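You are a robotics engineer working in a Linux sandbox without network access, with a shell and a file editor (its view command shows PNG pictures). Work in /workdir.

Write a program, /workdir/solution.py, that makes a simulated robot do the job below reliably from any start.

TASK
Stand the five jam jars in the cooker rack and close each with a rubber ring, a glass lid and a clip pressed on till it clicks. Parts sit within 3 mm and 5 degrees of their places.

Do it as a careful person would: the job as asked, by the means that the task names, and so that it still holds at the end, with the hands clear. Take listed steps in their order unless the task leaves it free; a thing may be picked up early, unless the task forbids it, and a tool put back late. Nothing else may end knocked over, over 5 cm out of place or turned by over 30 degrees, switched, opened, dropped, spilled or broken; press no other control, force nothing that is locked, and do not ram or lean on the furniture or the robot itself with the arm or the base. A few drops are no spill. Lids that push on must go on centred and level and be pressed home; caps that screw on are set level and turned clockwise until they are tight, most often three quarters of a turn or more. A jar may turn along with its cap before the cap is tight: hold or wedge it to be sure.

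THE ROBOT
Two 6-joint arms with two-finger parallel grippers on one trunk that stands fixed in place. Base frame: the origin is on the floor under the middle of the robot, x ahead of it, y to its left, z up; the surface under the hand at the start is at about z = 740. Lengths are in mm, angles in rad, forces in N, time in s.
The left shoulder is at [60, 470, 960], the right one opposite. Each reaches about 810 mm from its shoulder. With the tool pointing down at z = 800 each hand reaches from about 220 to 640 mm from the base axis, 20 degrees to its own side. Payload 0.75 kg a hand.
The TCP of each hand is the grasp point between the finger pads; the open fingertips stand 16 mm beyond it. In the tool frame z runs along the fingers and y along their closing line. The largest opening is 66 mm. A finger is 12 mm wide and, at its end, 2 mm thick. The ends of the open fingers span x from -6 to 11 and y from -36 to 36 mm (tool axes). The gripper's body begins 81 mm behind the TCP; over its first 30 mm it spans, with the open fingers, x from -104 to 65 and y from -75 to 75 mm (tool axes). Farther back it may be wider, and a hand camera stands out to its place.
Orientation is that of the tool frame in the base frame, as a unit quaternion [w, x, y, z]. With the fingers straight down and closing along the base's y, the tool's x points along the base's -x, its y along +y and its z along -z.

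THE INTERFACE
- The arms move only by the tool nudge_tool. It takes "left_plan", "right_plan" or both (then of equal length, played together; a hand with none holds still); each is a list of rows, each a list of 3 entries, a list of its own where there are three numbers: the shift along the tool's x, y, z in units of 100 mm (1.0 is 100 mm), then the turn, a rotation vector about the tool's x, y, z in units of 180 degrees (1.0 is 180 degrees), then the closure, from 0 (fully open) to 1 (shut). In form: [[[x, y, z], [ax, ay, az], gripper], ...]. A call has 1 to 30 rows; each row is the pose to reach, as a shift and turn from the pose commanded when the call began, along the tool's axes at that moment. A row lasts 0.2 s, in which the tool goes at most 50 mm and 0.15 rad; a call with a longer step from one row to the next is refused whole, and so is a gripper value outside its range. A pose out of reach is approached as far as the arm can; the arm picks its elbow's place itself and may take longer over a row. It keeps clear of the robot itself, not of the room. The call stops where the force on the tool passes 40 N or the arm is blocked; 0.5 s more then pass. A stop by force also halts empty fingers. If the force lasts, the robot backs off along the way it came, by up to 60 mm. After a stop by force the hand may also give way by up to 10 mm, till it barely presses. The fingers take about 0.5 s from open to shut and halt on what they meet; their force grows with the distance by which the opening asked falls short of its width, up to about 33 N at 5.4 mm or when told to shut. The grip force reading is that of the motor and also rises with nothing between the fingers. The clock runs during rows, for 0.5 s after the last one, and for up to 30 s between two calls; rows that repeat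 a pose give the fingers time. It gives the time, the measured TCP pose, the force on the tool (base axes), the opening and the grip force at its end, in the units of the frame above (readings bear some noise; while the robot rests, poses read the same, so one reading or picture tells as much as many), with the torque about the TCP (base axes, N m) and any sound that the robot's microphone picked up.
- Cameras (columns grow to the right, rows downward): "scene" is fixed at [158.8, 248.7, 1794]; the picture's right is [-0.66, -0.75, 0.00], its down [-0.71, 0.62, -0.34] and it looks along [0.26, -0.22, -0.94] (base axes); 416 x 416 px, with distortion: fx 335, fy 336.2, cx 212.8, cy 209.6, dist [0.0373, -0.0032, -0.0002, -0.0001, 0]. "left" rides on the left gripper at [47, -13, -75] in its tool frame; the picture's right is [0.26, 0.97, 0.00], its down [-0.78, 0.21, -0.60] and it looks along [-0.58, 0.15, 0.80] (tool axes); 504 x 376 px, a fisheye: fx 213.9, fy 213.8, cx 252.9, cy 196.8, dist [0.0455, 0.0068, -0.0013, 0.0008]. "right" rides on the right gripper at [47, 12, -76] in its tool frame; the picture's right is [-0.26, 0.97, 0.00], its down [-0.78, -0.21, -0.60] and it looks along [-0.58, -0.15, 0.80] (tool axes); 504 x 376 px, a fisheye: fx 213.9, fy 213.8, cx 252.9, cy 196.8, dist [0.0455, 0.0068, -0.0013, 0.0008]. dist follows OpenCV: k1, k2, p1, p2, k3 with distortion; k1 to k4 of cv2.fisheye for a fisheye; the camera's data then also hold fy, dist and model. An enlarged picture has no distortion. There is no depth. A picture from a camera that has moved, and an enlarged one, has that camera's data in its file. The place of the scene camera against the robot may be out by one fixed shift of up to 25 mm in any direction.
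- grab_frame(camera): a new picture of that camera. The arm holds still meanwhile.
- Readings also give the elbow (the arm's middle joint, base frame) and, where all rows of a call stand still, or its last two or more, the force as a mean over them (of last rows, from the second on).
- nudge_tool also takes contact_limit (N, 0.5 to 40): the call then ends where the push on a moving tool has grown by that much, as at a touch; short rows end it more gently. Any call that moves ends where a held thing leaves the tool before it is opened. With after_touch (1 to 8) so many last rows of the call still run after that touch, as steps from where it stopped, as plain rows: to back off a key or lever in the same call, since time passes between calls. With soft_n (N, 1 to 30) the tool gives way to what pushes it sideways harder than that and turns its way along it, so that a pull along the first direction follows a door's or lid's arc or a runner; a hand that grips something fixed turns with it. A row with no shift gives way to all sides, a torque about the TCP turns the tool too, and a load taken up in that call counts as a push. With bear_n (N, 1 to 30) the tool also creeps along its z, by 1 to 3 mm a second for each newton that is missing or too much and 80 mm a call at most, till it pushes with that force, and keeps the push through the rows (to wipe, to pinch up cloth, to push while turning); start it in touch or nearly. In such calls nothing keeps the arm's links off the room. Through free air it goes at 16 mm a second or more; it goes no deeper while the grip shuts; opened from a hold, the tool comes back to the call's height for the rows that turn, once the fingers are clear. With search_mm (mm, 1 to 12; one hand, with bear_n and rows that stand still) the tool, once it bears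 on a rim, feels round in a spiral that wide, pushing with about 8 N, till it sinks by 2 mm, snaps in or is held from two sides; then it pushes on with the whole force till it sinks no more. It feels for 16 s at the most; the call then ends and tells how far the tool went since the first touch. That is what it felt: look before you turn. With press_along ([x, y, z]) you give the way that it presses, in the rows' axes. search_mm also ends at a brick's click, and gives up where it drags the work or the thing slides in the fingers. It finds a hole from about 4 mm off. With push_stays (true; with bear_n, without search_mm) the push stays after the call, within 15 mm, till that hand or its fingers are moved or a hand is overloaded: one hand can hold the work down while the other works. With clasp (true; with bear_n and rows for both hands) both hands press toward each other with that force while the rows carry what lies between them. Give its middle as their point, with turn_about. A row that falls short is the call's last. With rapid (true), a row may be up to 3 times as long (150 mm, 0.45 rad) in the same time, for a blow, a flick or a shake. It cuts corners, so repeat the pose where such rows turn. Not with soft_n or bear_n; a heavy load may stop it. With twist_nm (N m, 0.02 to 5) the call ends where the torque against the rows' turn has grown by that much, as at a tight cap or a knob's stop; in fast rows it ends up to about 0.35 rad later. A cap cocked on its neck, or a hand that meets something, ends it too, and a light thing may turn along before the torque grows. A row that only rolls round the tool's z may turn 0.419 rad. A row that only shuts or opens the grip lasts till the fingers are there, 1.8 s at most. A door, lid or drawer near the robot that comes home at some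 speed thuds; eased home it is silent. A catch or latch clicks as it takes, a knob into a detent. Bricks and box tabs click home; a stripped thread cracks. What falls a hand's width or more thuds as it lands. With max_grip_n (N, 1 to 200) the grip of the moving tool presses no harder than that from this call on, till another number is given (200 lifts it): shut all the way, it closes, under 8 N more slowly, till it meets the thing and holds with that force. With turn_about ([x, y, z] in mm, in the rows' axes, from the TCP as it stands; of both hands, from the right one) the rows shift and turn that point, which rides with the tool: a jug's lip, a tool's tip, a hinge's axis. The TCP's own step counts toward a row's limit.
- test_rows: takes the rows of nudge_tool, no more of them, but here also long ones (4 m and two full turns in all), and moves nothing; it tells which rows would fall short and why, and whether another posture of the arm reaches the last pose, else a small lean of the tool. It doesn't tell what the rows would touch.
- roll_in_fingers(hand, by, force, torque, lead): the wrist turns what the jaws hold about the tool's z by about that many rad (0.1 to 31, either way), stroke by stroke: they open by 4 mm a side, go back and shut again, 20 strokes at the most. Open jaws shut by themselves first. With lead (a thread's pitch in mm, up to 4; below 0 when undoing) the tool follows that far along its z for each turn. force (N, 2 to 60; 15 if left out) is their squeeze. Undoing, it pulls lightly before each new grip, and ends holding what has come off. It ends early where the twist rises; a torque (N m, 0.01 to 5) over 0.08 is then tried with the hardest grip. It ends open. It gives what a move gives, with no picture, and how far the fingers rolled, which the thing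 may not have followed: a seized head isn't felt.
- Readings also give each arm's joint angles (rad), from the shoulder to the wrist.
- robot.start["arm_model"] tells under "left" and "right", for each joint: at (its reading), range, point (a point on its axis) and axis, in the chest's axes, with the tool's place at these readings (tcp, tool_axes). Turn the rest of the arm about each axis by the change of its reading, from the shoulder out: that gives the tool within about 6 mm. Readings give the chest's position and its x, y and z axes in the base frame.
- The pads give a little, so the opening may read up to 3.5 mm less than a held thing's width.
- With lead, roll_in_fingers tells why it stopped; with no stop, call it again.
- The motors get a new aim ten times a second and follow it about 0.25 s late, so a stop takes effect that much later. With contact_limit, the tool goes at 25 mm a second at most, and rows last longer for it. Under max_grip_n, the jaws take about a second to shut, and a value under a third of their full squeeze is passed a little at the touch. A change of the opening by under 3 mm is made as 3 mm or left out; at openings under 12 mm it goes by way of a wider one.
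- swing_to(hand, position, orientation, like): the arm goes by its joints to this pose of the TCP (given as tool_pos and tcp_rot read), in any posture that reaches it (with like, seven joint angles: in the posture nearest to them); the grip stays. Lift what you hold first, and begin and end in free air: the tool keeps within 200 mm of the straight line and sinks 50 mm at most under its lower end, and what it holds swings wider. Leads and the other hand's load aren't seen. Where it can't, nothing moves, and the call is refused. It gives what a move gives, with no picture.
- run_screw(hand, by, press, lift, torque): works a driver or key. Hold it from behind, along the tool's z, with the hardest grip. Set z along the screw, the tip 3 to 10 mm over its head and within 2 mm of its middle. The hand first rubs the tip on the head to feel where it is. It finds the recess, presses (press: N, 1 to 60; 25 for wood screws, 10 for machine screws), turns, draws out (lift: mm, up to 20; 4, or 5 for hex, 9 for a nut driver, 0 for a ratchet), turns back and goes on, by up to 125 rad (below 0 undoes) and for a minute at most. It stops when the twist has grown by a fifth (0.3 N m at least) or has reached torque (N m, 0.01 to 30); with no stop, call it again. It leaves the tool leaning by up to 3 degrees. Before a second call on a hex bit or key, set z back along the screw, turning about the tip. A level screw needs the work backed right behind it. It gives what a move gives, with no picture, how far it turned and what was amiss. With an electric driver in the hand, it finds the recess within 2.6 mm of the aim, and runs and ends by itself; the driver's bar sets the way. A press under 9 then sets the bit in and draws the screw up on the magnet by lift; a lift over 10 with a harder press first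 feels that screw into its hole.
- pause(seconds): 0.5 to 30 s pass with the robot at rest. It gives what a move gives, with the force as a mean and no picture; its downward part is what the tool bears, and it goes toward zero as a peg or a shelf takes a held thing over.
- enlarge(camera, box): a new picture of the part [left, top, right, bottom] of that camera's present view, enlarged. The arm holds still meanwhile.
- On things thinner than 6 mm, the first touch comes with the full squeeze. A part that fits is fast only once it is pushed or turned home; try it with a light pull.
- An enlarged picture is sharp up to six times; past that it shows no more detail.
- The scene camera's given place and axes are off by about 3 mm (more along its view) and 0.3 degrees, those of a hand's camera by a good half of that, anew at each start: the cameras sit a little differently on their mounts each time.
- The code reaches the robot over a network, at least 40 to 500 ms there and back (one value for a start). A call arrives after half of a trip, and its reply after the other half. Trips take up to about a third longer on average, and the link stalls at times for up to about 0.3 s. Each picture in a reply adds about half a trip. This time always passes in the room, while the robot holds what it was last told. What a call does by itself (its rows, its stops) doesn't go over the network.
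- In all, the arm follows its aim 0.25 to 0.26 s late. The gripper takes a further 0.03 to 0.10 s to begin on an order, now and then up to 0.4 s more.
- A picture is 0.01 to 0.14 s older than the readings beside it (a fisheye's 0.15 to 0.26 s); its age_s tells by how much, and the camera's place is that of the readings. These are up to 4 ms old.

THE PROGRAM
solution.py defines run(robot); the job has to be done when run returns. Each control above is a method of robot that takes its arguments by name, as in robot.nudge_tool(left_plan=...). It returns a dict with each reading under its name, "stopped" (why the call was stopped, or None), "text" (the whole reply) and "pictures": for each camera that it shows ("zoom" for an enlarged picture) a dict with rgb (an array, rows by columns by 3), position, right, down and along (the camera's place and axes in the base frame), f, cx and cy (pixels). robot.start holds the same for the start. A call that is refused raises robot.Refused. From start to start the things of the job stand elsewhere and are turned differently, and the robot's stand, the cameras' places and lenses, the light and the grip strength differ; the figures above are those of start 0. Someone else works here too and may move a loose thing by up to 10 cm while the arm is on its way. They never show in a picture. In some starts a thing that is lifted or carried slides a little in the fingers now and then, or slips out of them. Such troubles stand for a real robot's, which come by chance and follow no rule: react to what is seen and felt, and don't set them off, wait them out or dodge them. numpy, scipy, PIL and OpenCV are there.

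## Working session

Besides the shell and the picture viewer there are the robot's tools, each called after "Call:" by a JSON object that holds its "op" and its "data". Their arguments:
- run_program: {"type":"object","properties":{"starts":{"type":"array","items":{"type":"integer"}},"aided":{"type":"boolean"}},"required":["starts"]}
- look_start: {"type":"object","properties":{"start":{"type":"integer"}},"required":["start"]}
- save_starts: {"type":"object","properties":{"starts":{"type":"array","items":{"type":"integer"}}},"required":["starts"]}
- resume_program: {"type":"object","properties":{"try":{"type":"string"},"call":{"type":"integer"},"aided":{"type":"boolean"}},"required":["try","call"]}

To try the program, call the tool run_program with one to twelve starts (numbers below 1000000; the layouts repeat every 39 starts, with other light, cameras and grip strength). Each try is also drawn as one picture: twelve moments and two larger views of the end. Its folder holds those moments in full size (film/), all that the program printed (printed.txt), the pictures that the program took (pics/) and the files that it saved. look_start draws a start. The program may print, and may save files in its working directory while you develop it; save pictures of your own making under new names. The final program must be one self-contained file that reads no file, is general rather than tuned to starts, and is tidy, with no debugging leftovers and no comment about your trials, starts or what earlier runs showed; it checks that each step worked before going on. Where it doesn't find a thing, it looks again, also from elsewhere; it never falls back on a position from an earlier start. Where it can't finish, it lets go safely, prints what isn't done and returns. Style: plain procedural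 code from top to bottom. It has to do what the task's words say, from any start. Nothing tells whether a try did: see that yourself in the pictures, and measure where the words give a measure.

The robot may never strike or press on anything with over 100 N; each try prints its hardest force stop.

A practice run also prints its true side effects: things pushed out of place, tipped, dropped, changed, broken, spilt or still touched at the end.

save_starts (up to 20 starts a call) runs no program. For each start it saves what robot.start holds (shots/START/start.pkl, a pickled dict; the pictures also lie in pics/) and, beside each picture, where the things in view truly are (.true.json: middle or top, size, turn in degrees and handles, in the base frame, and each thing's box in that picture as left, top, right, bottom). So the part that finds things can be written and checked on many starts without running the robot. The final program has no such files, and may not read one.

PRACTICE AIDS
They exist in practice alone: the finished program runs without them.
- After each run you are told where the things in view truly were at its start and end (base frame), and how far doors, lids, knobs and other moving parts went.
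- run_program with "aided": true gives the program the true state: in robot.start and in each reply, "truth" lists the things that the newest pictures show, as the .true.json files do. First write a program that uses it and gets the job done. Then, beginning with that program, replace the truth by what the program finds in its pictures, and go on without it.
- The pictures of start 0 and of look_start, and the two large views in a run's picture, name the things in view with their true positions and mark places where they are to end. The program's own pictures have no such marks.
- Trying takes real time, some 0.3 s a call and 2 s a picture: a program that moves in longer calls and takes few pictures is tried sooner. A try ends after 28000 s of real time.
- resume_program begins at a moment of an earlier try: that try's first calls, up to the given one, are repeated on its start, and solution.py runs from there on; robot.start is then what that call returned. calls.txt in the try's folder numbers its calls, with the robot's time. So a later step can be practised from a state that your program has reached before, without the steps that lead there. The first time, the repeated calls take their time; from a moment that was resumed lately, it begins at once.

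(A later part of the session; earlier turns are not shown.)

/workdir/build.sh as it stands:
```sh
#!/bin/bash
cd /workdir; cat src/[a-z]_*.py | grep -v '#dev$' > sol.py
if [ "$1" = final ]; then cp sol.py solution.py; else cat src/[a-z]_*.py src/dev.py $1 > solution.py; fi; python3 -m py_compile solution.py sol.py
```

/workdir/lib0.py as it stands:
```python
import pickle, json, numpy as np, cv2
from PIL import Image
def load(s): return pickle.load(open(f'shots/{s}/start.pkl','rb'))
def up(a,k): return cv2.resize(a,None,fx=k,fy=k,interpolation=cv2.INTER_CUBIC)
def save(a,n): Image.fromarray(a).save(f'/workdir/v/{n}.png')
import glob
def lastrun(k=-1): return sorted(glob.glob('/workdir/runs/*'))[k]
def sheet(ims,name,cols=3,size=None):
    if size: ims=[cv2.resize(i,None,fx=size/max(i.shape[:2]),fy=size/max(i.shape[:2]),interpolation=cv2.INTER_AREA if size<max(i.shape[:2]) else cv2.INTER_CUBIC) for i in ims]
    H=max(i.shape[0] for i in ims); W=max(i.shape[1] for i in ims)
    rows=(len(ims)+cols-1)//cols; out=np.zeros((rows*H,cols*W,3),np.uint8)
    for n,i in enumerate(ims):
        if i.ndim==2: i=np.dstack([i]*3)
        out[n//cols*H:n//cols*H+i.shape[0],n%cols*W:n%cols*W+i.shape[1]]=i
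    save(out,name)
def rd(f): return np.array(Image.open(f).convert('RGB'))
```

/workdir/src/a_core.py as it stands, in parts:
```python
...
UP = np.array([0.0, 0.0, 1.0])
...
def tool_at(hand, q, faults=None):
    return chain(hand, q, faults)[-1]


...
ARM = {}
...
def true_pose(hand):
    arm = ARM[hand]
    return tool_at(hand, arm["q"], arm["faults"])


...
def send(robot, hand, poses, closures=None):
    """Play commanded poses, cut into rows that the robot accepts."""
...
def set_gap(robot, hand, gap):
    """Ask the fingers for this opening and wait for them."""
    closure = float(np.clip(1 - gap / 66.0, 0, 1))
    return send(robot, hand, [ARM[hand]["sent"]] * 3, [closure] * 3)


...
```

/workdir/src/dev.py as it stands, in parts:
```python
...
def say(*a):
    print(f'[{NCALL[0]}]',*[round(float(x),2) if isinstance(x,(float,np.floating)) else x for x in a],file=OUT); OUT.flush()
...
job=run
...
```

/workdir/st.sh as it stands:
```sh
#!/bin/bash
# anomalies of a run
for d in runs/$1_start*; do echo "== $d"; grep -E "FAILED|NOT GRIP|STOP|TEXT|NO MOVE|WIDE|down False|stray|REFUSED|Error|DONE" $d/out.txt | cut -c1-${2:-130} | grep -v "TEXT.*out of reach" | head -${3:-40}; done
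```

```bash
cd /workdir && cat > exp/drop.py <<'E'
# test of the recovery: the fingers open once or twice per kind somewhere on the way
CAP[0]=2400
RNG=np.random.default_rng(); PLAN={}; PENDING=[None]
_carry=carry_out; _swing=swing; _follow=follow
def carry_out(robot,move):
    k=move['kind']; PLAN[k][0]+=1; PENDING[0]=RNG.choice(['rise','swing','swing','swing','down']) if PLAN[k][0] in PLAN[k][1] else None
    r=_carry(robot,move); PENDING[0]=None; return r
def drop(robot,hand,way):
    say('INJECT',PENDING[0],true_pose(hand)[0]); PENDING[0]=None; s=ARM[hand]['sent']; c=max(0,1-(ARM[hand]['gap']+9)/66)
    send(robot,hand,[(s[0]+way*k,s[1]) for k in (1,2,3,3,3)],[c]*5); set_gap(robot,hand,0); return False
def swing(robot,hand,q):
    if len(ARM[hand]['load']) and PENDING[0]=='swing':
        q0=ARM[hand]['q']; f=RNG.uniform(0,.9); _swing(robot,hand,q0+f*(q-q0)); d=tool_at(hand,q)[0]-ARM[hand]['read'][0]
        return drop(robot,hand,d/np.linalg.norm(d)*min(20,np.linalg.norm(d)/3)*[1,1,0])
    r=_swing(robot,hand,q)
    if len(ARM[hand]['load']) and PENDING[0]=='down': return drop(robot,hand,-5*UP)
    return r
def follow(robot,hand,goals,step=35.,touching=False):
    r=_follow(robot,hand,goals,step,touching)
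    if len(ARM[hand]['load']) and PENDING[0]=='rise': return drop(robot,hand,RNG.uniform(3,14)*UP)
    return r
def main(robot):
    for k,n in DROPS.items(): PLAN[k]=[0,set(RNG.choice(np.arange(1,6),n,replace=False))]
    job(robot)
DROPS=dict(jar=1,ring=1,lid=1,clip=1)
E
./build.sh exp/drop.py; sed -i 's/FAILED|NOT GRIP/INJECT|upset|FAILED|NOT GRIP/' st.sh
```

```text
(no output)
```

Call:
{"op": "run_program", "data": {"starts": [91,86,118,173,119,158,96,127], "aided": true}}

```text
start 91: the program ran to its end; ended at 1734 s after 1158 calls; force stops 0; side effects: none; picture: runs/037_start91/film.png
truly, at the start (base frame, mm): cooker rack middle [482.0, -7.0, 761.0], turned -96.0 degrees; jam jar middle [705.0, 312.0, 773.0], turned 156.0 degrees; rubber ring middle [599.0, -239.0, 761.0], turned -67.0 degrees; glass lid middle [304.0, -138.0, 745.0], turned 165.0 degrees; jam jar middle [285.0, 318.0, 773.0], turned 20.0 degrees; rubber ring middle [603.0, -321.0, 761.0], turned -122.0 degrees; glass lid middle [411.0, -245.0, 745.0], turned -52.0 degrees; jam jar middle [613.0, 405.0, 773.0], turned -18.0 degrees; rubber ring middle [606.0, -410.0, 761.0], turned -82.0 degrees; glass lid middle [407.0, -384.0, 745.0], turned 54.0 degrees; jam jar middle [376.0, 310.0, 773.0], turned 19.0 degrees; rubber ring middle [522.0, -287.0, 761.0], turned -47.0 degrees; glass lid middle [308.0, 69.0, 745.0], turned 90.0 degrees; jam jar middle [529.0, 194.0, 773.0], turned -83.0 degrees; rubber ring middle [526.0, -369.0, 761.0], turned -102.0 degrees; glass lid middle [308.0, -268.0, 745.0], turned 86.0 degrees
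truly, at the end (base frame, mm): cooker rack middle [482.0, -7.0, 761.0], turned -96.0 degrees; jam jar middle [560.0, -14.0, 781.0], turned 116.0 degrees; rubber ring middle [557.0, -16.0, 809.0], turned -68.0 degrees; glass lid middle [501.0, -79.0, 816.0], turned 45.0 degrees; jam jar middle [428.0, 42.0, 781.0], turned -21.0 degrees; rubber ring middle [513.0, 59.0, 809.0], turned -31.0 degrees; glass lid middle [428.0, 42.0, 816.0], turned 57.0 degrees; jam jar middle [417.0, -46.0, 781.0], turned -64.0 degrees; rubber ring middle [500.0, -83.0, 809.0], turned -17.0 degrees; glass lid middle [560.0, -14.0, 816.0], turned -142.0 degrees; jam jar middle [501.0, -79.0, 781.0], turned 94.0 degrees; rubber ring middle [415.0, -48.0, 809.0], turned -60.0 degrees; glass lid middle [516.0, 62.0, 816.0], turned 152.0 degrees; jam jar middle [515.0, 61.0, 781.0], turned -85.0 degrees; rubber ring middle [425.0, 41.0, 809.0], turned -76.0 degrees; glass lid middle [417.0, -47.0, 816.0], turned -1.0 degrees
Not done: the place near x 428, y -53 lacks its clip.

start 86: the program ran to its end; ended at 2972 s after 1650 calls; force stops 0; side effects: none; picture: runs/037_start86/film.png
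truly, at the start (base frame, mm): cooker rack middle [543.0, -19.0, 761.0], turned -96.0 degrees; jam jar middle [770.0, 285.0, 773.0], turned -126.0 degrees; rubber ring middle [647.0, -231.0, 761.0], turned -71.0 degrees; glass lid middle [352.0, -22.0, 745.0], turned 11.0 degrees; jam jar middle [535.0, 171.0, 773.0], turned -47.0 degrees; rubber ring middle [647.0, -314.0, 761.0], turned -126.0 degrees; glass lid middle [473.0, -234.0, 745.0], turned 111.0 degrees; jam jar middle [670.0, 210.0, 773.0], turned -92.0 degrees; rubber ring middle [645.0, -402.0, 761.0], turned -86.0 degrees; glass lid middle [464.0, -358.0, 745.0], turned -89.0 degrees; jam jar middle [637.0, 312.0, 773.0], turned 171.0 degrees; rubber ring middle [569.0, -275.0, 761.0], turned -51.0 degrees; glass lid middle [371.0, -283.0, 745.0], turned -41.0 degrees; jam jar middle [313.0, 66.0, 773.0], turned -53.0 degrees; rubber ring middle [567.0, -357.0, 761.0], turned -106.0 degrees; glass lid middle [373.0, -421.0, 745.0], turned -130.0 degrees
truly, at the end (base frame, mm): cooker rack middle [543.0, -19.0, 761.0], turned -96.0 degrees; jam jar middle [487.0, 32.0, 781.0], turned -127.0 degrees; rubber ring middle [723.0, -223.0, 761.0], turned -70.0 degrees; glass lid middle [576.0, 50.0, 816.0], turned 91.0 degrees; jam jar middle [576.0, 50.0, 781.0], turned -16.0 degrees; rubber ring middle [725.0, -305.0, 761.0], turned -143.0 degrees; glass lid middle [473.0, -234.0, 745.0], turned 111.0 degrees; jam jar middle [478.0, -59.0, 781.0], turned -122.0 degrees; rubber ring middle [724.0, -393.0, 761.0], turned -85.0 degrees; glass lid middle [464.0, -358.0, 745.0], turned -89.0 degrees; jam jar middle [621.0, -28.0, 781.0], turned -159.0 degrees; rubber ring middle [647.0, -267.0, 761.0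], turned -50.0 degrees; glass lid middle [371.0, -283.0, 745.0], turned -41.0 degrees; jam jar middle [561.0, -93.0, 781.0], turned -99.0 degrees; rubber ring middle [575.0, 46.0, 809.0], turned -26.0 degrees; glass lid middle [373.0, -421.0, 745.0], turned -130.0 degrees
Not done: the place near x 636, y -32 lacks its ring, lid, clip.
Not done: the place near x 504, y 34 lacks its ring, lid, clip.
Not done: the place near x 491, y -57 lacks its ring, lid, clip.
Not done: the place near x 573, y -94 lacks its ring, lid, clip.

start 118: the program ran to its end; ended at 1577 s after 1077 calls; force stops 2, the hardest at 40 N; side effects: none; picture: runs/037_start118/film.png
truly, at the start (base frame, mm): cooker rack middle [514.0, -61.0, 761.0], turned 180.0 degrees; jam jar middle [466.0, 303.0, 773.0], turned 131.0 degrees; rubber ring middle [587.0, -242.0, 761.0], turned -66.0 degrees; glass lid middle [377.0, -224.0, 745.0], turned -100.0 degrees; jam jar middle [553.0, 202.0, 773.0], turned -1.0 degrees; rubber ring middle [593.0, -324.0, 761.0], turned -121.0 degrees; glass lid middle [428.0, -300.0, 745.0], turned -90.0 degrees; jam jar middle [538.0, 426.0, 773.0], turned 166.0 degrees; rubber ring middle [599.0, -413.0, 761.0], turned -81.0 degrees; glass lid middle [400.0, -421.0, 745.0], turned -74.0 degrees; jam jar middle [324.0, 123.0, 773.0], turned 61.0 degrees; rubber ring middle [512.0, -292.0, 761.0], turned -46.0 degrees; glass lid middle [271.0, -198.0, 745.0], turned 56.0 degrees; jam jar middle [368.0, 249.0, 773.0], turned 90.0 degrees; rubber ring middle [517.0, -374.0, 761.0], turned -101.0 degrees; glass lid middle [311.0, -433.0, 745.0], turned -8.0 degrees
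truly, at the end (base frame, mm): cooker rack middle [514.0, -61.0, 761.0], turned 180.0 degrees; jam jar middle [441.0, -86.0, 781.0], turned -15.0 degrees; rubber ring middle [558.0, -2.0, 809.0], turned -58.0 degrees; glass lid middle [562.0, 1.0, 816.0], turned 156.0 degrees; jam jar middle [515.0, -136.0, 781.0], turned -33.0 degrees; rubber ring middle [586.0, -86.0, 809.0], turned -41.0 degrees; glass lid middle [472.0, 0.0, 816.0], turned 1.0 degrees; jam jar middle [472.0, 0.0, 781.0], turned 77.0 degrees; rubber ring middle [437.0, -87.0, 809.0], turned -70.0 degrees; glass lid middle [515.0, -136.0, 816.0], turned 46.0 degrees; jam jar middle [588.0, -83.0, 781.0], turned 28.0 degrees; rubber ring middle [515.0, -139.0, 809.0], turned 1.0 degrees; glass lid middle [589.0, -83.0, 816.0], turned -64.0 degrees; jam jar middle [561.0, 0.0, 781.0], turned -33.0 degrees; rubber ring middle [470.0, -4.0, 809.0], turned -28.0 degrees; glass lid middle [441.0, -85.0, 816.0], turned -105.0 degrees

start 173: the program ran to its end; ended at 1552 s after 1109 calls; force stops 1, the hardest at 40 N; side effects: none; picture: runs/037_start173/film.png
truly, at the start (base frame, mm): cooker rack middle [445.0, -93.0, 761.0], turned -94.0 degrees; jam jar middle [410.0, 311.0, 773.0], turned -129.0 degrees; rubber ring middle [534.0, -315.0, 761.0], turned -72.0 degrees; glass lid middle [257.0, -259.0, 745.0], turned 104.0 degrees; jam jar middle [619.0, 230.0, 773.0], turned 23.0 degrees; rubber ring middle [532.0, -398.0, 761.0], turned -127.0 degrees; glass lid middle [250.0, -150.0, 745.0], turned -84.0 degrees; jam jar middle [305.0, 282.0, 773.0], turned 68.0 degrees; rubber ring middle [527.0, -486.0, 761.0], turned -87.0 degrees; glass lid middle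 [346.0, -389.0, 745.0], turned -3.0 degrees; jam jar middle [500.0, 428.0, 773.0], turned -155.0 degrees; rubber ring middle [454.0, -357.0, 761.0], turned -52.0 degrees; glass lid middle [247.0, -355.0, 745.0], turned -16.0 degrees; jam jar middle [424.0, 141.0, 773.0], turned -120.0 degrees; rubber ring middle [450.0, -439.0, 761.0], turned -107.0 degrees; glass lid middle [294.0, -473.0, 745.0], turned -142.0 degrees
truly, at the end (base frame, mm): cooker rack middle [445.0, -93.0, 761.0], turned -94.0 degrees; jam jar middle [473.0, -25.0, 781.0], turned -38.0 degrees; rubber ring middle [472.0, -29.0, 809.0], turned -18.0 degrees; glass lid middle [387.0, -46.0, 816.0], turned 20.0 degrees; jam jar middle [381.0, -136.0, 781.0], turned -5.0 degrees; rubber ring middle [377.0, -136.0, 809.0], turned -100.0 degrees; glass lid middle [381.0, -137.0, 816.0], turned -101.0 degrees; jam jar middle [388.0, -46.0, 781.0], turned 58.0 degrees; rubber ring middle [466.0, -168.0, 809.0], turned 43.0 degrees; glass lid middle [474.0, -26.0, 816.0], turned 148.0 degrees; jam jar middle [521.0, -97.0, 781.0], turned 165.0 degrees; rubber ring middle [384.0, -46.0, 809.0], turned -96.0 degrees; glass lid middle [464.0, -165.0, 816.0], turned -61.0 degrees; jam jar middle [464.0, -165.0, 781.0], turned -74.0 degrees; rubber ring middle [522.0, -101.0, 809.0], turned 14.0 degrees; glass lid middle [521.0, -97.0, 816.0], turned 174.0 degrees

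start 119: the program ran to its end; ended at 1881 s after 1018 calls; force stops 0; side effects: none; picture: runs/037_start119/film.png
truly, at the start (base frame, mm): cooker rack middle [516.0, 39.0, 761.0], turned -94.0 degrees; jam jar middle [330.0, 211.0, 773.0], turned 106.0 degrees; rubber ring middle [571.0, -211.0, 761.0], turned -71.0 degrees; glass lid middle [305.0, 40.0, 745.0], turned 139.0 degrees; jam jar middle [461.0, 489.0, 773.0], turned -172.0 degrees; rubber ring middle [571.0, -293.0, 761.0], turned -126.0 degrees; glass lid middle [388.0, -186.0, 745.0], turned 83.0 degrees; jam jar middle [560.0, 451.0, 773.0], turned 30.0 degrees; rubber ring middle [570.0, -382.0, 761.0], turned -86.0 degrees; glass lid middle [310.0, -388.0, 745.0], turned 131.0 degrees; jam jar middle [420.0, 290.0, 773.0], turned 50.0 degrees; rubber ring middle [493.0, -254.0, 761.0], turned -51.0 degrees; glass lid middle [301.0, -131.0, 745.0], turned 46.0 degrees; jam jar middle [571.0, 280.0, 773.0], turned -44.0 degrees; rubber ring middle [491.0, -337.0, 761.0], turned -106.0 degrees; glass lid middle [323.0, -292.0, 745.0], turned 149.0 degrees
truly, at the end (base frame, mm): cooker rack middle [517.0, 38.0, 761.0], turned -93.0 degrees; jam jar middle [460.0, 85.0, 781.0], turned 49.0 degrees; rubber ring middle [547.0, 111.0, 809.0], turned 166.0 degrees; glass lid middle [546.0, 106.0, 816.0], turned -132.0 degrees; jam jar middle [546.0, 107.0, 781.0], turned 98.0 degrees; rubber ring middle [592.0, 29.0, 809.0], turned -44.0 degrees; glass lid middle [461.0, 86.0, 816.0], turned -141.0 degrees; jam jar middle [455.0, -4.0, 781.0], turned 9.0 degrees; rubber ring middle [536.0, -36.0, 809.0], turned -22.0 degrees; glass lid middle [455.0, -3.0,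 816.0], turned -92.0 degrees; jam jar middle [537.0, -34.0, 781.0], turned -109.0 degrees; rubber ring middle [451.0, -6.0, 809.0], turned -60.0 degrees; glass lid middle [594.0, 31.0, 816.0], turned 77.0 degrees; jam jar middle [594.0, 32.0, 781.0], turned -122.0 degrees; rubber ring middle [457.0, 83.0, 809.0], turned -45.0 degrees; glass lid middle [538.0, -33.0, 816.0], turned -91.0 degrees

start 158: the program ran to its end; ended at 2216 s after 1363 calls; force stops 0; side effects: jam ring on the floor; picture: runs/037_start158/film.png
truly, at the start (base frame, mm): cooker rack middle [516.0, 39.0, 761.0], turned -94.0 degrees; jam jar middle [330.0, 211.0, 773.0], turned 106.0 degrees; rubber ring middle [571.0, -211.0, 761.0], turned -71.0 degrees; glass lid middle [305.0, 40.0, 745.0], turned 139.0 degrees; jam jar middle [461.0, 489.0, 773.0], turned -172.0 degrees; rubber ring middle [571.0, -293.0, 761.0], turned -126.0 degrees; glass lid middle [388.0, -186.0, 745.0], turned 83.0 degrees; jam jar middle [560.0, 451.0, 773.0], turned 30.0 degrees; rubber ring middle [570.0, -382.0, 761.0], turned -86.0 degrees; glass lid middle [310.0, -388.0, 745.0], turned 131.0 degrees; jam jar middle [420.0, 290.0, 773.0], turned 50.0 degrees; rubber ring middle [493.0, -254.0, 761.0], turned -51.0 degrees; glass lid middle [301.0, -131.0, 745.0], turned 46.0 degrees; jam jar middle [571.0, 280.0, 773.0], turned -44.0 degrees; rubber ring middle [491.0, -337.0, 761.0], turned -106.0 degrees; glass lid middle [323.0, -292.0, 745.0], turned 149.0 degrees
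truly, at the end (base frame, mm): cooker rack middle [516.0, 38.0, 761.0], turned -94.0 degrees; jam jar middle [458.0, 86.0, 781.0], turned -179.0 degrees; rubber ring middle [956.0, -1238.0, 1.0], turned -6.0 degrees; glass lid middle [547.0, 109.0, 815.0], turned -130.0 degrees; jam jar middle [547.0, 109.0, 781.0], turned 95.0 degrees; rubber ring middle [534.0, -29.0, 809.0], turned -151.0 degrees; glass lid middle [458.0, 86.0, 816.0], turned -142.0 degrees; jam jar middle [454.0, -1.0, 781.0], turned 5.0 degrees; rubber ring middle [453.0, 86.0, 809.0], turned -89.0 degrees; glass lid middle [455.0, -1.0, 816.0], turned -88.0 degrees; jam jar middle [536.0, -33.0, 781.0], turned 125.0 degrees; rubber ring middle [457.0, 0.0, 809.0], turned -60.0 degrees; glass lid middle [594.0, 32.0, 815.0], turned 60.0 degrees; jam jar middle [594.0, 33.0, 781.0], turned -121.0 degrees; rubber ring middle [662.0, -167.0, 741.0], turned 132.0 degrees; glass lid middle [536.0, -33.0, 816.0], turned -101.0 degrees

start 96: the program ran to its end; ended at 1348 s after 907 calls; force stops 0; side effects: none; picture: runs/037_start96/film.png
truly, at the start (base frame, mm): cooker rack middle [495.0, 8.0, 761.0], turned -85.0 degrees; jam jar middle [661.0, 467.0, 773.0], turned -18.0 degrees; rubber ring middle [589.0, -180.0, 761.0], turned -70.0 degrees; glass lid middle [299.0, -141.0, 745.0], turned -45.0 degrees; jam jar middle [610.0, 215.0, 773.0], turned -80.0 degrees; rubber ring middle [590.0, -262.0, 761.0], turned -125.0 degrees; glass lid middle [417.0, -209.0, 745.0], turned -156.0 degrees; jam jar middle [353.0, 243.0, 773.0], turned 123.0 degrees; rubber ring middle [589.0, -351.0, 761.0], turned -85.0 degrees; glass lid middle [713.0, -254.0, 745.0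], turned 11.0 degrees; jam jar middle [314.0, 122.0, 773.0], turned -65.0 degrees; rubber ring middle [511.0, -224.0, 761.0], turned -50.0 degrees; glass lid middle [378.0, -356.0, 745.0], turned 29.0 degrees; jam jar middle [484.0, 244.0, 773.0], turned 79.0 degrees; rubber ring middle [510.0, -307.0, 761.0], turned -105.0 degrees; glass lid middle [312.0, -233.0, 745.0], turned -28.0 degrees
truly, at the end (base frame, mm): cooker rack middle [495.0, 8.0, 761.0], turned -85.0 degrees; jam jar middle [711.0, 289.0, 766.0], turned -92.0 degrees; rubber ring middle [525.0, -65.0, 809.0], turned -16.0 degrees; glass lid middle [513.0, 79.0, 816.0], turned 17.0 degrees; jam jar middle [573.0, 13.0, 781.0], turned -126.0 degrees; rubber ring middle [511.0, 77.0, 809.0], turned -49.0 degrees; glass lid middle [527.0, -61.0, 816.0], turned 115.0 degrees; jam jar middle [513.0, 80.0, 781.0], turned 49.0 degrees; rubber ring middle [589.0, -351.0, 761.0], turned -85.0 degrees; glass lid middle [713.0, -254.0, 745.0], turned 11.0 degrees; jam jar middle [527.0, -61.0, 781.0], turned -93.0 degrees; rubber ring middle [436.0, -43.0, 809.0], turned -79.0 degrees; glass lid middle [572.0, 14.0, 816.0], turned -47.0 degrees; jam jar middle [440.0, -41.0, 781.0], turned 18.0 degrees; rubber ring middle [568.0, 11.0, 809.0], turned -63.0 degrees; glass lid middle [440.0, -42.0, 816.0], turned 46.0 degrees
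Not done: the place near x 422, y 34 lacks its jar, ring, lid, clip.

start 127: the program ran to its end; ended at 2219 s after 1203 calls; force stops 0; side effects: none; picture: runs/037_start127/film.png
truly, at the start (base frame, mm): cooker rack middle [498.0, 17.0, 761.0], turned -87.0 degrees; jam jar middle [670.0, 394.0, 773.0], turned 12.0 degrees; rubber ring middle [599.0, -179.0, 761.0], turned -66.0 degrees; glass lid middle [418.0, -164.0, 745.0], turned -80.0 degrees; jam jar middle [518.0, 404.0, 773.0], turned 88.0 degrees; rubber ring middle [605.0, -261.0, 761.0], turned -121.0 degrees; glass lid middle [427.0, -282.0, 745.0], turned -114.0 degrees; jam jar middle [489.0, 289.0, 773.0], turned 101.0 degrees; rubber ring middle [611.0, -349.0, 761.0], turned -81.0 degrees; glass lid middle [322.0, -379.0, 745.0], turned 159.0 degrees; jam jar middle [532.0, 484.0, 773.0], turned -82.0 degrees; rubber ring middle [524.0, -228.0, 761.0], turned -46.0 degrees; glass lid middle [310.0, -84.0, 745.0], turned -17.0 degrees; jam jar middle [309.0, 337.0, 773.0], turned 170.0 degrees; rubber ring middle [529.0, -310.0, 761.0], turned -101.0 degrees; glass lid middle [325.0, -231.0, 745.0], turned -115.0 degrees
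truly, at the end (base frame, mm): cooker rack middle [498.0, 16.0, 761.0], turned -87.0 degrees; jam jar middle [576.0, 20.0, 781.0], turned -48.0 degrees; rubber ring middle [433.0, 55.0, 809.0], turned -61.0 degrees; glass lid middle [440.0, -34.0, 816.0], turned 115.0 degrees; jam jar middle [440.0, -34.0, 781.0], turned -1.0 degrees; rubber ring middle [573.0, 18.0, 809.0], turned -60.0 degrees; glass lid middle [576.0, 20.0, 816.0], turned 5.0 degrees; jam jar middle [527.0, -52.0, 781.0], turned -35.0 degrees; rubber ring middle [526.0, -55.0, 809.0], turned -15.0 degrees; glass lid middle [437.0, 57.0, 816.0], turned -49.0 degrees; jam jar middle [519.0, 89.0, 781.0], turned -155.0 degrees; rubber ring middle [436.0, -36.0, 809.0], turned -61.0 degrees; glass lid middle [520.0, 89.0, 816.0], turned 28.0 degrees; jam jar middle [436.0, 58.0, 781.0], turned -84.0 degrees; rubber ring middle [517.0, 86.0, 809.0], turned -46.0 degrees; glass lid middle [527.0, -51.0, 816.0], turned 4.0 degrees
```

```bash
cd /workdir; for d in runs/037*; do echo $d $(grep -E "real|DONE" $d/out.txt); cat $d/printed.txt; done
```

```text
runs/037_start118 [1076] real 1479.18 cpu 132.64 [1076] DONE [4, 4, 4, 4, 4]
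runs/037_start119 [1013] real 1760.28 cpu 128.43 [1013] DONE [4, 4, 4, 4, 4]
runs/037_start127 [1202] real 2070.39 cpu 200.32 [1202] DONE [4, 4, 4, 4, 4]
runs/037_start158 [1362] real 1998.67 cpu 173.38 [1362] DONE [4, 4, 4, 4, 4]
runs/037_start173 [1104] real 1553.01 cpu 158.14 [1104] DONE [4, 4, 4, 4, 4]
runs/037_start86 [1650] real 2635.28 cpu 233.9 [1650] DONE [1, 4, 1, 1, 1]
Not done: the place near x 636, y -32 lacks its ring, lid, clip.
Not done: the place near x 504, y 34 lacks its ring, lid, clip.
Not done: the place near x 491, y -57 lacks its ring, lid, clip.
Not done: the place near x 573, y -94 lacks its ring, lid, clip.
runs/037_start91 [1157] real 1719.06 cpu 269.26 [1157] DONE [4, 4, 4, 3, 4]
Not done: the place near x 428, y -53 lacks its clip.
runs/037_start96 [906] real 1293.31 cpu 148.32 [906] DONE [4, 4, 0, 4, 4]
Not done: the place near x 422, y 34 lacks its jar, ring, lid, clip.
```

```bash
cd /workdir && sed -n '/MOVE ring/,$p' runs/037_start158/out.txt | sed -n '1,/MOVE lid/p' | cut -c1-150
```

```text
[298] MOVE ring right 20 32 4.1 [ 564.8 -204.   760. ] -> [444.4   2.3 808. ] seat
[305]   sight ring 0.99 [ 0.8  0.6 -0.7] deg [0. 0. 0.]
[305]    cover 0.92 tilt 0.0
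[311] grip ring 12.4 miss [2.2 0.1 0.2] F [0.9 0.5 1.5] 13.76
[317]   held ring 0.78 [-0.3 -1.3  0.6] deg [-0.1 -1.2 -1.3]
[317]   under jar 0.71 [-1.   0.5  0. ] deg [0. 0. 0.]
[324] down True miss [0.8 1.1 1.4] F [0.9 2.6 4. ] 12.4
[328]   sight ring 1.02 [ 0.9  0.2 -0.5] deg [0. 0. 0.]
[328]    cover 0.95 tilt 0.0
[328] MOVE ring left 20 32 0.68 [444.3   2.9 807.5] -> [537.1 115.3 808. ] seat
[335]   sight ring 1.04 [ 0.5 -0.1  0.5] deg [0. 0. 0.]
[335]    cover 0.98 tilt 0.0
[341] grip ring 11.6 miss [-0.6 -0.2 -2.3] F [-0.1 -0.8  1.9] 12.6
[344] STOP stopped (left hand): the held thing left the tool; the commanded pose is now the measured one
[344] PUT FAILED 0.0
[349] stray 0.96 [550.1  -3.1 815.8]
[357]   sight ring 1.02 [ 2.9 -1.6 -3.9] deg [0. 0. 0.]
[357]    cover 0.93 tilt 0.0
[362] rack seen [-0.1  0.1  0. ] 0.07
[362] MOVE ring right 20 32 4.13 [ 563.6 -289.6  760. ] -> [444.4   2.3 808. ] seat
[368]   sight ring 1.02 [ 1.1 -0.4 -0.7] deg [0. 0. 0.]
[368]    cover 0.93 tilt 0.0
[374] grip ring 12.4 miss [-0.6  0.   0.1] F [-3.  -1.7  1.6] 12.72
[378] INJECT down [406.    5.3 895.1]
[380] PUT FAILED 0.0
[385] stray 0.13 [ 472.4 -290.2  784.4]
[390] stray 0.97 [443.3   6.3 809.8]
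[396]   sight ring 1.02 [-1.6  2.7  6.2] deg [0. 0. 0.]
[396]    cover 0.97 tilt 0.0
[399] rack seen [-0.3 -0.2  0. ] 0.11
[399] MOVE ring left 20 32 1.4 [441.7   9.  816. ] -> [537.1 115.3 808. ] seat
[403]   sight ring 0.96 [ 1.3 -2.6 -3.9] deg [-7.9 -6.1 -0. ]
[403]    cover 0.98 tilt 9.97
[410] grip ring 12.6 miss [ 0.  -1.2 -0.8] F [ 0.5 -1.6  2.9] 12.89
[416]   held ring 0.86 [-0.5  1.   0.2] deg [-0.9 -0.2  0.4]
[416]   under jar 0.78 [-0.1  0.   0. ] deg [0. 0. 0.]
[424] down True miss [ 1.2 -1.6  3. ] F [ 2.5 -0.5  5.5] 12.6
[428]   sight ring 1.01 [ 0.5 -2.1  0.2] deg [0. 0. 0.]
[428]    cover 0.98 tilt 0.0
[428] MOVE ring right 8 32 6.25 [ 484.7 -331.1  760. ] -> [444.4   2.3 808. ] seat
[435]   sight ring 1.01 [ 0.4  0.1 -0.5] deg [0. 0. 0.]
[435]    cover 0.97 tilt 0.0
[441] grip ring 12.4 miss [ 0.4  0.3 -0.9] F [-0.3 -0.3  3.5] 13.0
[447]   held ring 0.71 [-1.3  1.4  0.8] deg [-0.4 -1.2  1.7]
[447]   under jar 0.64 [-0.2  2.2  0. ] deg [0. 0. 0.]
[452] down True miss [0.9 2.1 3.4] F [-0.2  0.4  7.2] 12.4
[456]   sight ring 1.02 [-0.6 -1.8 -0.1] deg [0. 0. 0.]
[456]    cover 0.95 tilt 0.0
[456] MOVE ring left 32 32 2.71 [443.6   2.7 807.9] -> [584.3  38.9 808. ] seat
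[463]   sight ring 1.04 [ 0.1 -0.2  0.2] deg [0. 0. 0.]
[463]    cover 0.94 tilt 0.0
[470] grip ring 11.1 miss [-0.8 -0.3 -0.9] F [-1.   1.8  3.1] 12.56
[475] STOP stopped (left hand): the held thing left the tool; the commanded pose is now the measured one
[475] TEXT heard: thud
[475] PUT FAILED 0.0
[480] stray 0.03 [507.5 133.5 825.1]
[483] rack seen [-0.5 -0.2  0. ] 0.09
[483] stray 0.41 [594.3 -89.6 814. ]
[491]   sight ring 1.02 [-32.1 -42.3   4.7] deg [0. 0. 0.]
[491]    cover 0.39 tilt 0.0
[491] MOVE ring right 8 32 6.35 [ 486.  -244.9  760. ] -> [444.4   2.3 808. ] seat
[495]   sight ring 1.02 [ 1.  -0.2 -0.7] deg [0. 0. 0.]
[495]    cover 0.96 tilt 0.0
[502] grip ring 12.4 miss [ 0.7 -0.2  0.7] F [ 0.5 -0.   1.2] 13.08
[508]   held ring 0.91 [-0.3  0.4  0.9] deg [-0.5 -1.3 -0.2]
[508]   under jar 0.57 [0.4 2.3 0. ] deg [0. 0. 0.]
[514] down True miss [-0.1 -0.5  1.4] F [-1.1 -1.6  4. ] 12.4
[518]   sight ring 1.02 [-0.3 -0.9 -0.4] deg [0. 0. 0.]
[518]    cover 0.98 tilt 0.0
[518] MOVE ring left 32 32 3.31 [444.5   3.7 807.6] -> [584.3  38.9 808. ] seat
[525]   sight ring 1.03 [ 0.2 -0.3  0.8] deg [0. 0. 0.]
[525]    cover 0.96 tilt 0.0
[532] grip ring 10.5 miss [-0.6 -1.   0.9] F [-0.6  0.6  1.4] 12.61
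[540]   held ring 0.91 [ 0.4 -1.5  0.9] deg [ 0.3 -0.9 -0.4]
[540]   under jar 0.83 [0.4 0.1 0. ] deg [0. 0. 0.]
[545] down True miss [-0.6  0.9 -3.2] F [-0.7  0.7  1.8] 10.0
[549]   sight ring 0.92 [-1.4  5.1  3.9] deg [-9.8 -2.5 -0.1]
[549]    cover 0.92 tilt 10.11
[549] MOVE ring left 32 32 7.19 [583.3  44.1 811.9] -> [584.3  38.9 808. ] seat
[554]   sight ring 0.95 [ 0.  -0.4  0.2] deg [-10.   -2.2   0.1]
[554]    cover 0.84 tilt 10.29
[561] grip ring 0.0 miss [ 2.6 -1.2  2. ] F [-2.2  1.1  1.5] 13.76
[561] NOT GRIPPED [ 2.6 -1.2  2. ] F [-2.2  1.1  1.5]
[562] TEXT heard: thud, thud
[568] stray 0.63 [533.9  74.9 774. ]
[574]   sight ring 0.89 [ 0.4  0.2 -2.8] deg [ 57.3 -13.4  -0.2]
[574]    cover 0.57 tilt 58.86
[577] rack seen [ 0.  -0.1  0. ] -0.0
[577] MOVE ring right 8 32 8.43 [ 562.5 -374.7  760. ] -> [444.4   2.3 808. ] seat
[583]   sight ring 1.01 [ 0.6 -1.3 -0.7] deg [0. 0. 0.]
[583]    cover 0.94 tilt 0.0
[591] grip ring 12.2 miss [-0.3  0.8 -1.1] F [-1.9 -0.6  1.6] 12.73
[597]   held ring 0.86 [-0.8  1.3  0.5] deg [-0.1 -0.9  0.7]
[597]   under jar 0.65 [0.7 2.6 0. ] deg [0. 0. 0.]
[602] down True miss [-0.3 -0.5  2.8] F [-1.7 -2.3  4.4] 12.2
[606]   sight ring 1.01 [-0.9  0.8 -0.3] deg [0. 0. 0.]
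[606]    cover 0.95 tilt 0.0
[606] MOVE ring left 32 32 6.07 [444.2   5.8 807.7] -> [584.3  38.9 808. ] seat
[613]   sight ring 1.03 [-0.   0.1  0.6] deg [0. 0. 0.]
[613]    cover 0.89 tilt 0.0
[620] grip ring 11.1 miss [ 0.2 -0.1  0.9] F [-0.5 -0.7  1.6] 13.02
[628]   held ring 0.93 [-0.4 -0.1  0.1] deg [ 0.1 -0.1 -0.1]
[628]   under jar 0.79 [-1.1 -1.4  0. ] deg [0. 0. 0.]
[633] down True miss [ 0.1  0.4 -0.4] F [-2.5  1.1  2.1] 10.9
[637]   sight ring 0.96 [-0.7  1.8  3.2] deg [-6.4 -2.1 -0.1]
[637]    cover 0.92 tilt 6.72
[637] MOVE ring left 32 32 9.34 [582.5  39.3 811.2] -> [584.3  38.9 808. ] seat
[642]   sight ring 0.96 [0.5 0.1 1.9] deg [-6.2 -2.  -0. ]
[642]    cover 0.9 tilt 6.49
[649] grip ring 11.7 miss [-0.2  0.2 -2. ] F [-1.6  1.2  1.1] 12.66
[655]   held ring 0.59 [-1.7  0.5 -1.1] deg [ 0.7 -0.1 -0.9]
[655]   under jar 0.83 [-1.8 -1.5  0. ] deg [0. 0. 0.]
[660] down True miss [-0.  -1.4  1.9] F [-6.5  3.2  2.3] 11.9
[664]   sight ring 1.02 [1.5 0.  0.2] deg [0. 0. 0.]
[664]    cover 0.97 tilt 0.0
[664] MOVE ring right 32 17 10.09 [552.3  -3.4 812.7] -> [310. -40. 740.] relay
[671]   sight ring 0.67 [ 2.7 17.9 19.8] deg [-10.2  -2.8   0.1]
[671]    cover 0.46 tilt 10.63
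[677] rack seen [ 0.1 -0.2  0. ] -0.19
[677] MOVE ring left 20 32 2.33 [555.   14.6 832.5] -> [449.8  91.4 808. ] seat
[681]   sight ring 0.92 [ 28.8  22.8 -24.3] deg [0. 0. 0.]
[681]    cover 0.64 tilt 0.0
[684] rack seen [-0.2 -0.1  0. ] -0.19
[684] MOVE ring left 32 32 3.34 [583.8  37.3 808.2] -> [449.8  91.4 808. ] seat
[688]   sight ring 1.02 [ 0.3  0.2 -0.1] deg [0. 0. 0.]
[688]    cover 0.97 tilt 0.0
[696] grip ring 11.7 miss [-0.1  1.1  0.4] F [0.4 1.1 3. ] 12.44
[704]   held ring 0.96 [-0.9 -0.3 -0.6] deg [ 0.2 -0.1  0.1]
[704]   under jar 0.92 [ 0.4 -0.2  0. ] deg [0. 0. 0.]
[709] down True miss [-0.6 -0.9  0. ] F [ 1.  -1.4  1.2] 11.6
[713]   sight ring 1.02 [-1.1  0.3  0.2] deg [0. 0. 0.]
[713]    cover 0.86 tilt 0.0
[713] MOVE ring right 32 17 17.6 [553.1  -4.6 812. ] -> [310. -40. 740.] relay
[720]   sight ring 0.58 [-24.    8.9  10.1] deg [-72.5  44.7  -0.9]
[720]    cover 0.37 tilt 85.13
[726] rack seen [-0.2 -0.2  0. ] 0.18
[726] MOVE ring right 32 17 17.79 [529.1   4.2 822.1] -> [370. -40. 740.] relay
[731]   sight ring 0.57 [-11.2  23.9   4. ] deg [0. 0. 0.]
[731]    cover 0.36 tilt 0.0
[736] rack seen [-0.5 -0.1  0. ] -0.05
[736] MOVE ring left 43 32 6.63 [518.   28.1 826. ] -> [525.  -29.6 808. ] seat
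[740]   sight ring 0.95 [ 16.8  46.6 -54.9] deg [ 56.8 -10.6  -0.3]
[740]    cover 0.39 tilt 57.82
[743] rack seen [-0.1 -0.3  0. ] 0.12
[743] MOVE ring left 8 17 41.51 [534.8  74.7 771.1] -> [330. -20. 740.] relay
[747]   sight ring 0.84 [ 1.7 39.  37.1] deg [0. 0. 0.]
[747]    cover 0.56 tilt 0.0
[751] rack seen [ 0.1 -0.2  0. ] -0.11
[751] MOVE ring left 43 32 6.66 [536.5 113.7 808.2] -> [525.  -29.6 808. ] seat
[755]   sight ring 1.01 [ 0.8 -0.2  0.7] deg [0. 0. 0.]
[755]    cover 0.95 tilt 0.0
[759] rack seen [-0.1 -0.3  0. ] 0.07
[759] MOVE ring left 32 32 3.22 [537.3 113.5 808.9] -> [525.  -29.6 808. ] seat
[763]   sight ring 1.02 [-0.7  0.1 -0.5] deg [0. 0. 0.]
[763]    cover 0.97 tilt 0.0
[770] grip ring 11.1 miss [ 0.8 -0.1  0.9] F [-1.2  1.1  1.6] 12.84
[776]   held ring 0.84 [-0.8 -0.1 -0.2] deg [-0.1 -0.3 -0.5]
[776]   under jar 0.85 [0.4 0.2 0. ] deg [0. 0. 0.]
[781] down True miss [-0.  -0.7  0.9] F [ 0.5 -0.3  1.5] 11.1
[785]   sight ring 1.02 [-0.4  0.9  0.1] deg [0. 0. 0.]
[785]    cover 0.95 tilt 0.0
[785] MOVE ring left 8 17 40.66 [534.3  75.  771.1] -> [470. 240. 740.] relay
[790]   sight ring 0.91 [ 1.  -3.8  0.6] deg [ 63.9 -13.1  -0.1]
[790]    cover 0.41 tilt 65.2
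[794] rack seen [ 0.7 -0.2  0. ] -1.13
[794] MOVE ring left 20 17 36.51 [535.2  71.3 771.8] -> [310. -40. 740.] relay
[798]   sight ring 0.94 [-1.3  3.1  2.2] deg [ 59.  -11.9  -0.5]
[798]    cover 0.5 tilt 60.13
[805] NOT GRIPPED [ 2.6 -2.7 17.4] F [ 0.2  0.1 16.2]
[812] rack seen [-0.1 -0.5  0. ] -0.21
[812] MOVE ring left 20 17 36.55 [533.9  74.4 774. ] -> [310. -40. 740.] relay
[820] stray 0.54 [536.9  71.4 762.8]
[826]   sight ring 0.92 [-2.1  3.1  7.6] deg [ 55.9 -12.7  -0.4]
[826]    cover 0.56 tilt 57.28
[829] rack seen [-0.1 -0.4  0. ] -0.2
[829] MOVE ring left 8 17 41.85 [534.8  74.5 770.4] -> [330. -20. 740.] relay
[833]   sight ring 0.93 [ 1.9 -2.   1.4] deg [ 60.3 -12.1  -0.2]
[833]    cover 0.53 tilt 61.49
[837] rack seen [-0.  -0.2  0. ] -0.27
[837] MOVE ring left 20 17 36.59 [536.6  72.5 771.8] -> [330. -20. 740.] relay
[841]   sight ring 0.97 [-1.9  1.5  0.1] deg [ 56.9 -11.   -0.1]
[841]    cover 0.59 tilt 57.98
[845] rack seen [ 0.1 -0.1  0. ] -0.01
[845] MOVE ring left 8 17 38.53 [534.7  74.  771.9] -> [310. -40. 740.] relay
[849]   sight ring 0.96 [ 0.1 -0.8 -2.1] deg [ 56.7 -10.8  -0.5]
[849]    cover 0.57 tilt 57.72
[856] grip ring 4.4 miss [ 0.3 -2.   6.7] F [-5.6  3.5  0.7] 11.42
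[869]   sight ring 1.01 [ 2.8 -2.6 -0.3] deg [0. 0. 0.]
[869]    cover 0.98 tilt 0.0
[869] MOVE ring right 32 32 3.26 [312.8 -42.6 739.7] -> [444.4   2.3 808. ] seat
[876]   sight ring 1.01 [-0.9  0.4  0.7] deg [0. 0. 0.]
[876]    cover 0.98 tilt 0.0
[883] grip ring 11.6 miss [-0.4  0.4  2.5] F [-2.4 -2.5  4.9] 13.14
[889]   held ring 0.71 [2.  1.6 0.6] deg [ 1.8  0.3 -1.1]
[889]   under jar 0.62 [1.3 2.6 0. ] deg [0. 0. 0.]
[895] down True miss [ 0.3  1.5 -0.9] F [-0.8 -2.   3.1] 11.2
[899]   sight ring 1.02 [-1.2 -1.1 -1.3] deg [0. 0. 0.]
[899]    cover 0.98 tilt 0.0
[899] kept state
[899] MOVE lid left 20 66 0.25 [296.7  46.8 740. ] -> [537.5 113.2 810. ] seat
```

```bash
cd /workdir && sed -n '/MOVE ring/,$p' runs/037_start86/out.txt | head -70 | cut -c1-150; cat show2.py
```

```text
[316] MOVE ring right 43 32 3.41 [ 572.1 -359.   760. ] -> [593.6  46.8 808. ] seat
[323]   sight ring 1.02 [ 1.  -0.3 -0.2] deg [0. 0. 0.]
[323]    cover 0.83 tilt 0.0
[332] grip ring 12.2 miss [ 0.7 -0.5 -0.3] F [-2.4 -0.8  2.5] 13.23
[338]   held ring 0.84 [-1.7  0.6 -0.5] deg [0.1 0.3 1. ]
[338]   under jar 0.79 [-0.7  0.1  0. ] deg [0. 0. 0.]
[344] down True miss [0.1 0.3 1.4] F [-4.7 -3.5  4.4] 12.2
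[348]   sight ring 1.04 [ 0.6 -0.5  0. ] deg [0. 0. 0.]
[348]    cover 0.93 tilt 0.0
[348] MOVE ring right 32 32 4.91 [ 653.5 -319.   760. ] -> [636. -32. 808.] seat
[355]   sight ring 1.02 [1.2 0.6 0.9] deg [0. 0. 0.]
[355]    cover 0.86 tilt 0.0
[363] grip ring 0.0 miss [2.2 2.8 1.7] F [-2.2 -0.9  1.4] 12.86
[363] NOT GRIPPED [2.2 2.8 1.7] F [-2.2 -0.9  1.4]
[370] stray 0.94 [ 672.2 -334.9  757.7]
[376]   sight ring 1.02 [-0.9  0.   0.3] deg [0. 0. 0.]
[376]    cover 0.95 tilt 0.0
[379] rack seen [0.  0.1 0. ] -0.09
[379] MOVE ring right 32 32 5.4 [ 657.4 -234.2  760. ] -> [636. -32. 808.] seat
[383]   sight ring 1.04 [ 20.2 -12.9   0.2] deg [0. 0. 0.]
[383]    cover 0.83 tilt 0.0
[387] rack seen [-0.  0.  0.] -0.15
[387] MOVE ring right 32 32 6.71 [ 576.6 -272.7  760. ] -> [636. -32. 808.] seat
[391]   sight ring 1.04 [19.6 -9.7 -0.2] deg [0. 0. 0.]
[391]    cover 0.84 tilt 0.0
[395] rack seen [-0.1  0.2  0. ] 0.01
[395] MOVE ring right 8 32 8.18 [ 649.6 -404.7  760. ] -> [491.4 -57.  808. ] seat
[399]   sight ring 1.01 [ 14.2 -12.7  -0.2] deg [0. 0. 0.]
[399]    cover 0.92 tilt 0.0
[403] rack seen [ 0.3 -0.   0. ] -0.2
[403] MOVE ring right 20 17 20.49 [ 663.8 -417.4  759.8] -> [ 350. -140.  740.] relay
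[407]   sight ring 1.01 [ 0.  -0.5 -0.3] deg [0. 0. 0.]
[407]    cover 0.94 tilt 0.0
[415] NOT GRIPPED [ 2.4 -0.   7. ] F [-7.3 -0.4  6.6]
[422] rack seen [0.1 0.2 0. ] -0.23
[422] MOVE ring right 20 17 20.13 [ 596.1 -282.4  759.8] -> [ 350. -140.  740.] relay
[426]   sight ring 1.01 [ 0.5  0.  -0.5] deg [0. 0. 0.]
[426]    cover 0.94 tilt 0.0
[434] NOT GRIPPED [1.2 0.1 7.3] F [-5.9 -2.7 10. ]
[441] rack seen [ 0. -0.  0.] -0.24
[441] MOVE ring right 20 17 20.95 [ 671.3 -334.9  758. ] -> [ 350. -140.  740.] relay
[445]   sight ring 1.02 [0.9 0.8 1.6] deg [0. 0. 0.]
[445]    cover 0.89 tilt 0.0
[452] NOT GRIPPED [2.4 0.9 6.8] F [-8.5 -1.8  8.3]
[459] rack seen [ 0.  -0.1  0. ] -0.18
[459] MOVE ring right 32 17 21.64 [ 596.7 -282.4  759.3] -> [ 350. -140.  740.] relay
[463]   sight ring 1.01 [ 3.1 -0.1  0.5] deg [0. 0. 0.]
[463]    cover 0.91 tilt 0.0
[470] NOT GRIPPED [4.2 0.7 7.2] F [-0.6 -1.1  5.7]
[477] rack seen [ 0.1 -0.1  0. ] -0.26
[477] MOVE ring right 43 17 22.43 [ 677.6 -247.1  760.2] -> [ 350. -140.  740.] relay
[481]   sight ring 1.03 [ 5.2  1.6 -0.4] deg [0. 0. 0.]
[481]    cover 0.89 tilt 0.0
[486] NOT GRIPPED [2.4 1.2 7. ] F [-6.7 -1.3  6.8]
[493] rack seen [ 0.1 -0.2  0. ] -0.18
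[493] MOVE ring right 20 17 9.95 [ 599.7 -282.5  759.7] -> [370.  80. 740.] relay
[497]   sight ring 1.02 [ 3.   2.5 -0.6] deg [0. 0. 0.]
[497]    cover 0.93 tilt 0.0
[504] NOT GRIPPED [3.  1.5 7.2] F [-5.6 -2.  10. ]
[511] rack seen [-0.1  0.2  0. ] 0.01
[511] MOVE ring right 20 17 10.0 [ 602.7 -280.   759.2] -> [370.  80. 740.] relay
[515]   sight ring 1.02 [2.9 1.1 0.6] deg [0. 0. 0.]
[515]    cover 0.98 tilt 0.0
[520] NOT GRIPPED [1.9 0.3 7.2] F [-1.2 -1.2  7. ]
[527] rack seen [0.  0.2 0. ] -0.17
[527] MOVE ring right 20 17 9.95 [ 605.6 -278.9  759.7] -> [370.  80. 740.] relay
[531]   sight ring 1.02 [ 0.9  0.2 -0.3] deg [0. 0. 0.]
[531]    cover 0.95 tilt 0.0
[536] NOT GRIPPED [1.6 1.4 7. ] F [-4.3 -1.2  7.3]
[543] rack seen [0.3 0.  0. ] 0.01
import pickle,sys
from sol import *
from lib0 import *
ims=[]; C={}
for a in sys.argv[3:]:
    r,c=a.split('/'); r='runs/0'+r.replace('_','_start')
    if r not in C: C[r]=pickle.load(open(r+'/views.pkl','rb'))
    for v in C[r]:
        if int(c.split(':')[0])<=v['call']<=int(c.split(':')[-1]):
            im=v['rgb'].copy()
            for kind,pose in v.get('fits',[]):
                for p in project(v,placed(pose,solid_outline(kind,(v["place"]-pose[0])@pose[1])[0][::3])): cv2.circle(im,tuple(np.int32(np.clip(p,-9,999).round())),1,(0,0,255),-1)
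            cv2.putText(im,f"{a.split('/')[0]} {v['call']} {v['tag']}",(5,22),0,.7,(255,255,0),2); ims.append(im)
sheet(ims,'a',int(sys.argv[1]),int(sys.argv[2]))
```

```bash
cd /workdir && python3 show2.py 3 420 37_86/323 37_86/355 37_86/370 37_86/376 37_86/383 37_86/407; python3 - <<'E'
import pickle,numpy as np
np.set_printoptions(precision=1,suppress=True,linewidth=200)
L=pickle.load(open('runs/037_start86/log.pkl','rb'))
for e in L:
    if 353<=e['call']<=366: r=e['rep']; print(e['call'],e['n'],np.array(r['right_tool_pos']),np.array(r['right_force']),r['right_finger_gap'],r['time'])
E
```

```text
353 nudge_tool [ 620.7 -295.8  892.2] [ 0.1 -0.2  1.3] 66.0 612.8
354 nudge_tool [ 618.4 -292.8  812.3] [ 0.4 -0.1  0.8] 66.0 614.9
356 nudge_tool [ 618.4 -293.3  810.8] [0.9 1.3 0.2] 32.0 617.8
357 nudge_tool [ 620.9 -298.7  801. ] [-5.1 -2.3  0.7] 32.0 619.6
358 nudge_tool [ 622.4 -296.3  794.5] [-3.7 -1.8  0.8] 32.0 621.4
359 nudge_tool [ 623.  -295.9  786.2] [-2.5 -1.7  1.6] 32.0 623.4
360 nudge_tool [ 621.6 -295.3  784.2] [-2.2 -0.6  1.4] 32.0 624.9
361 nudge_tool [ 621.6 -295.6  778.3] [-5.  -2.   1.6] 32.0 626.7
362 nudge_tool [ 622.2 -295.1  772.1] [-5.6 -2.2  1.7] 32.0 628.5
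363 nudge_tool [ 623.6 -292.9  772.5] [-1.5 -1.   1.2] 0.0 630.3
364 nudge_tool [ 623.7 -293.1  772.5] [-1.2 -1.5  1.8] 32.0 632.1
365 nudge_tool [ 625.6 -292.4  819.3] [ 0.9  0.4 -2.3] 32.0 634.6
366 nudge_tool [ 627.4 -290.6  823.9] [ 6.4  3.7 -2.2] 66.0 636.4
```

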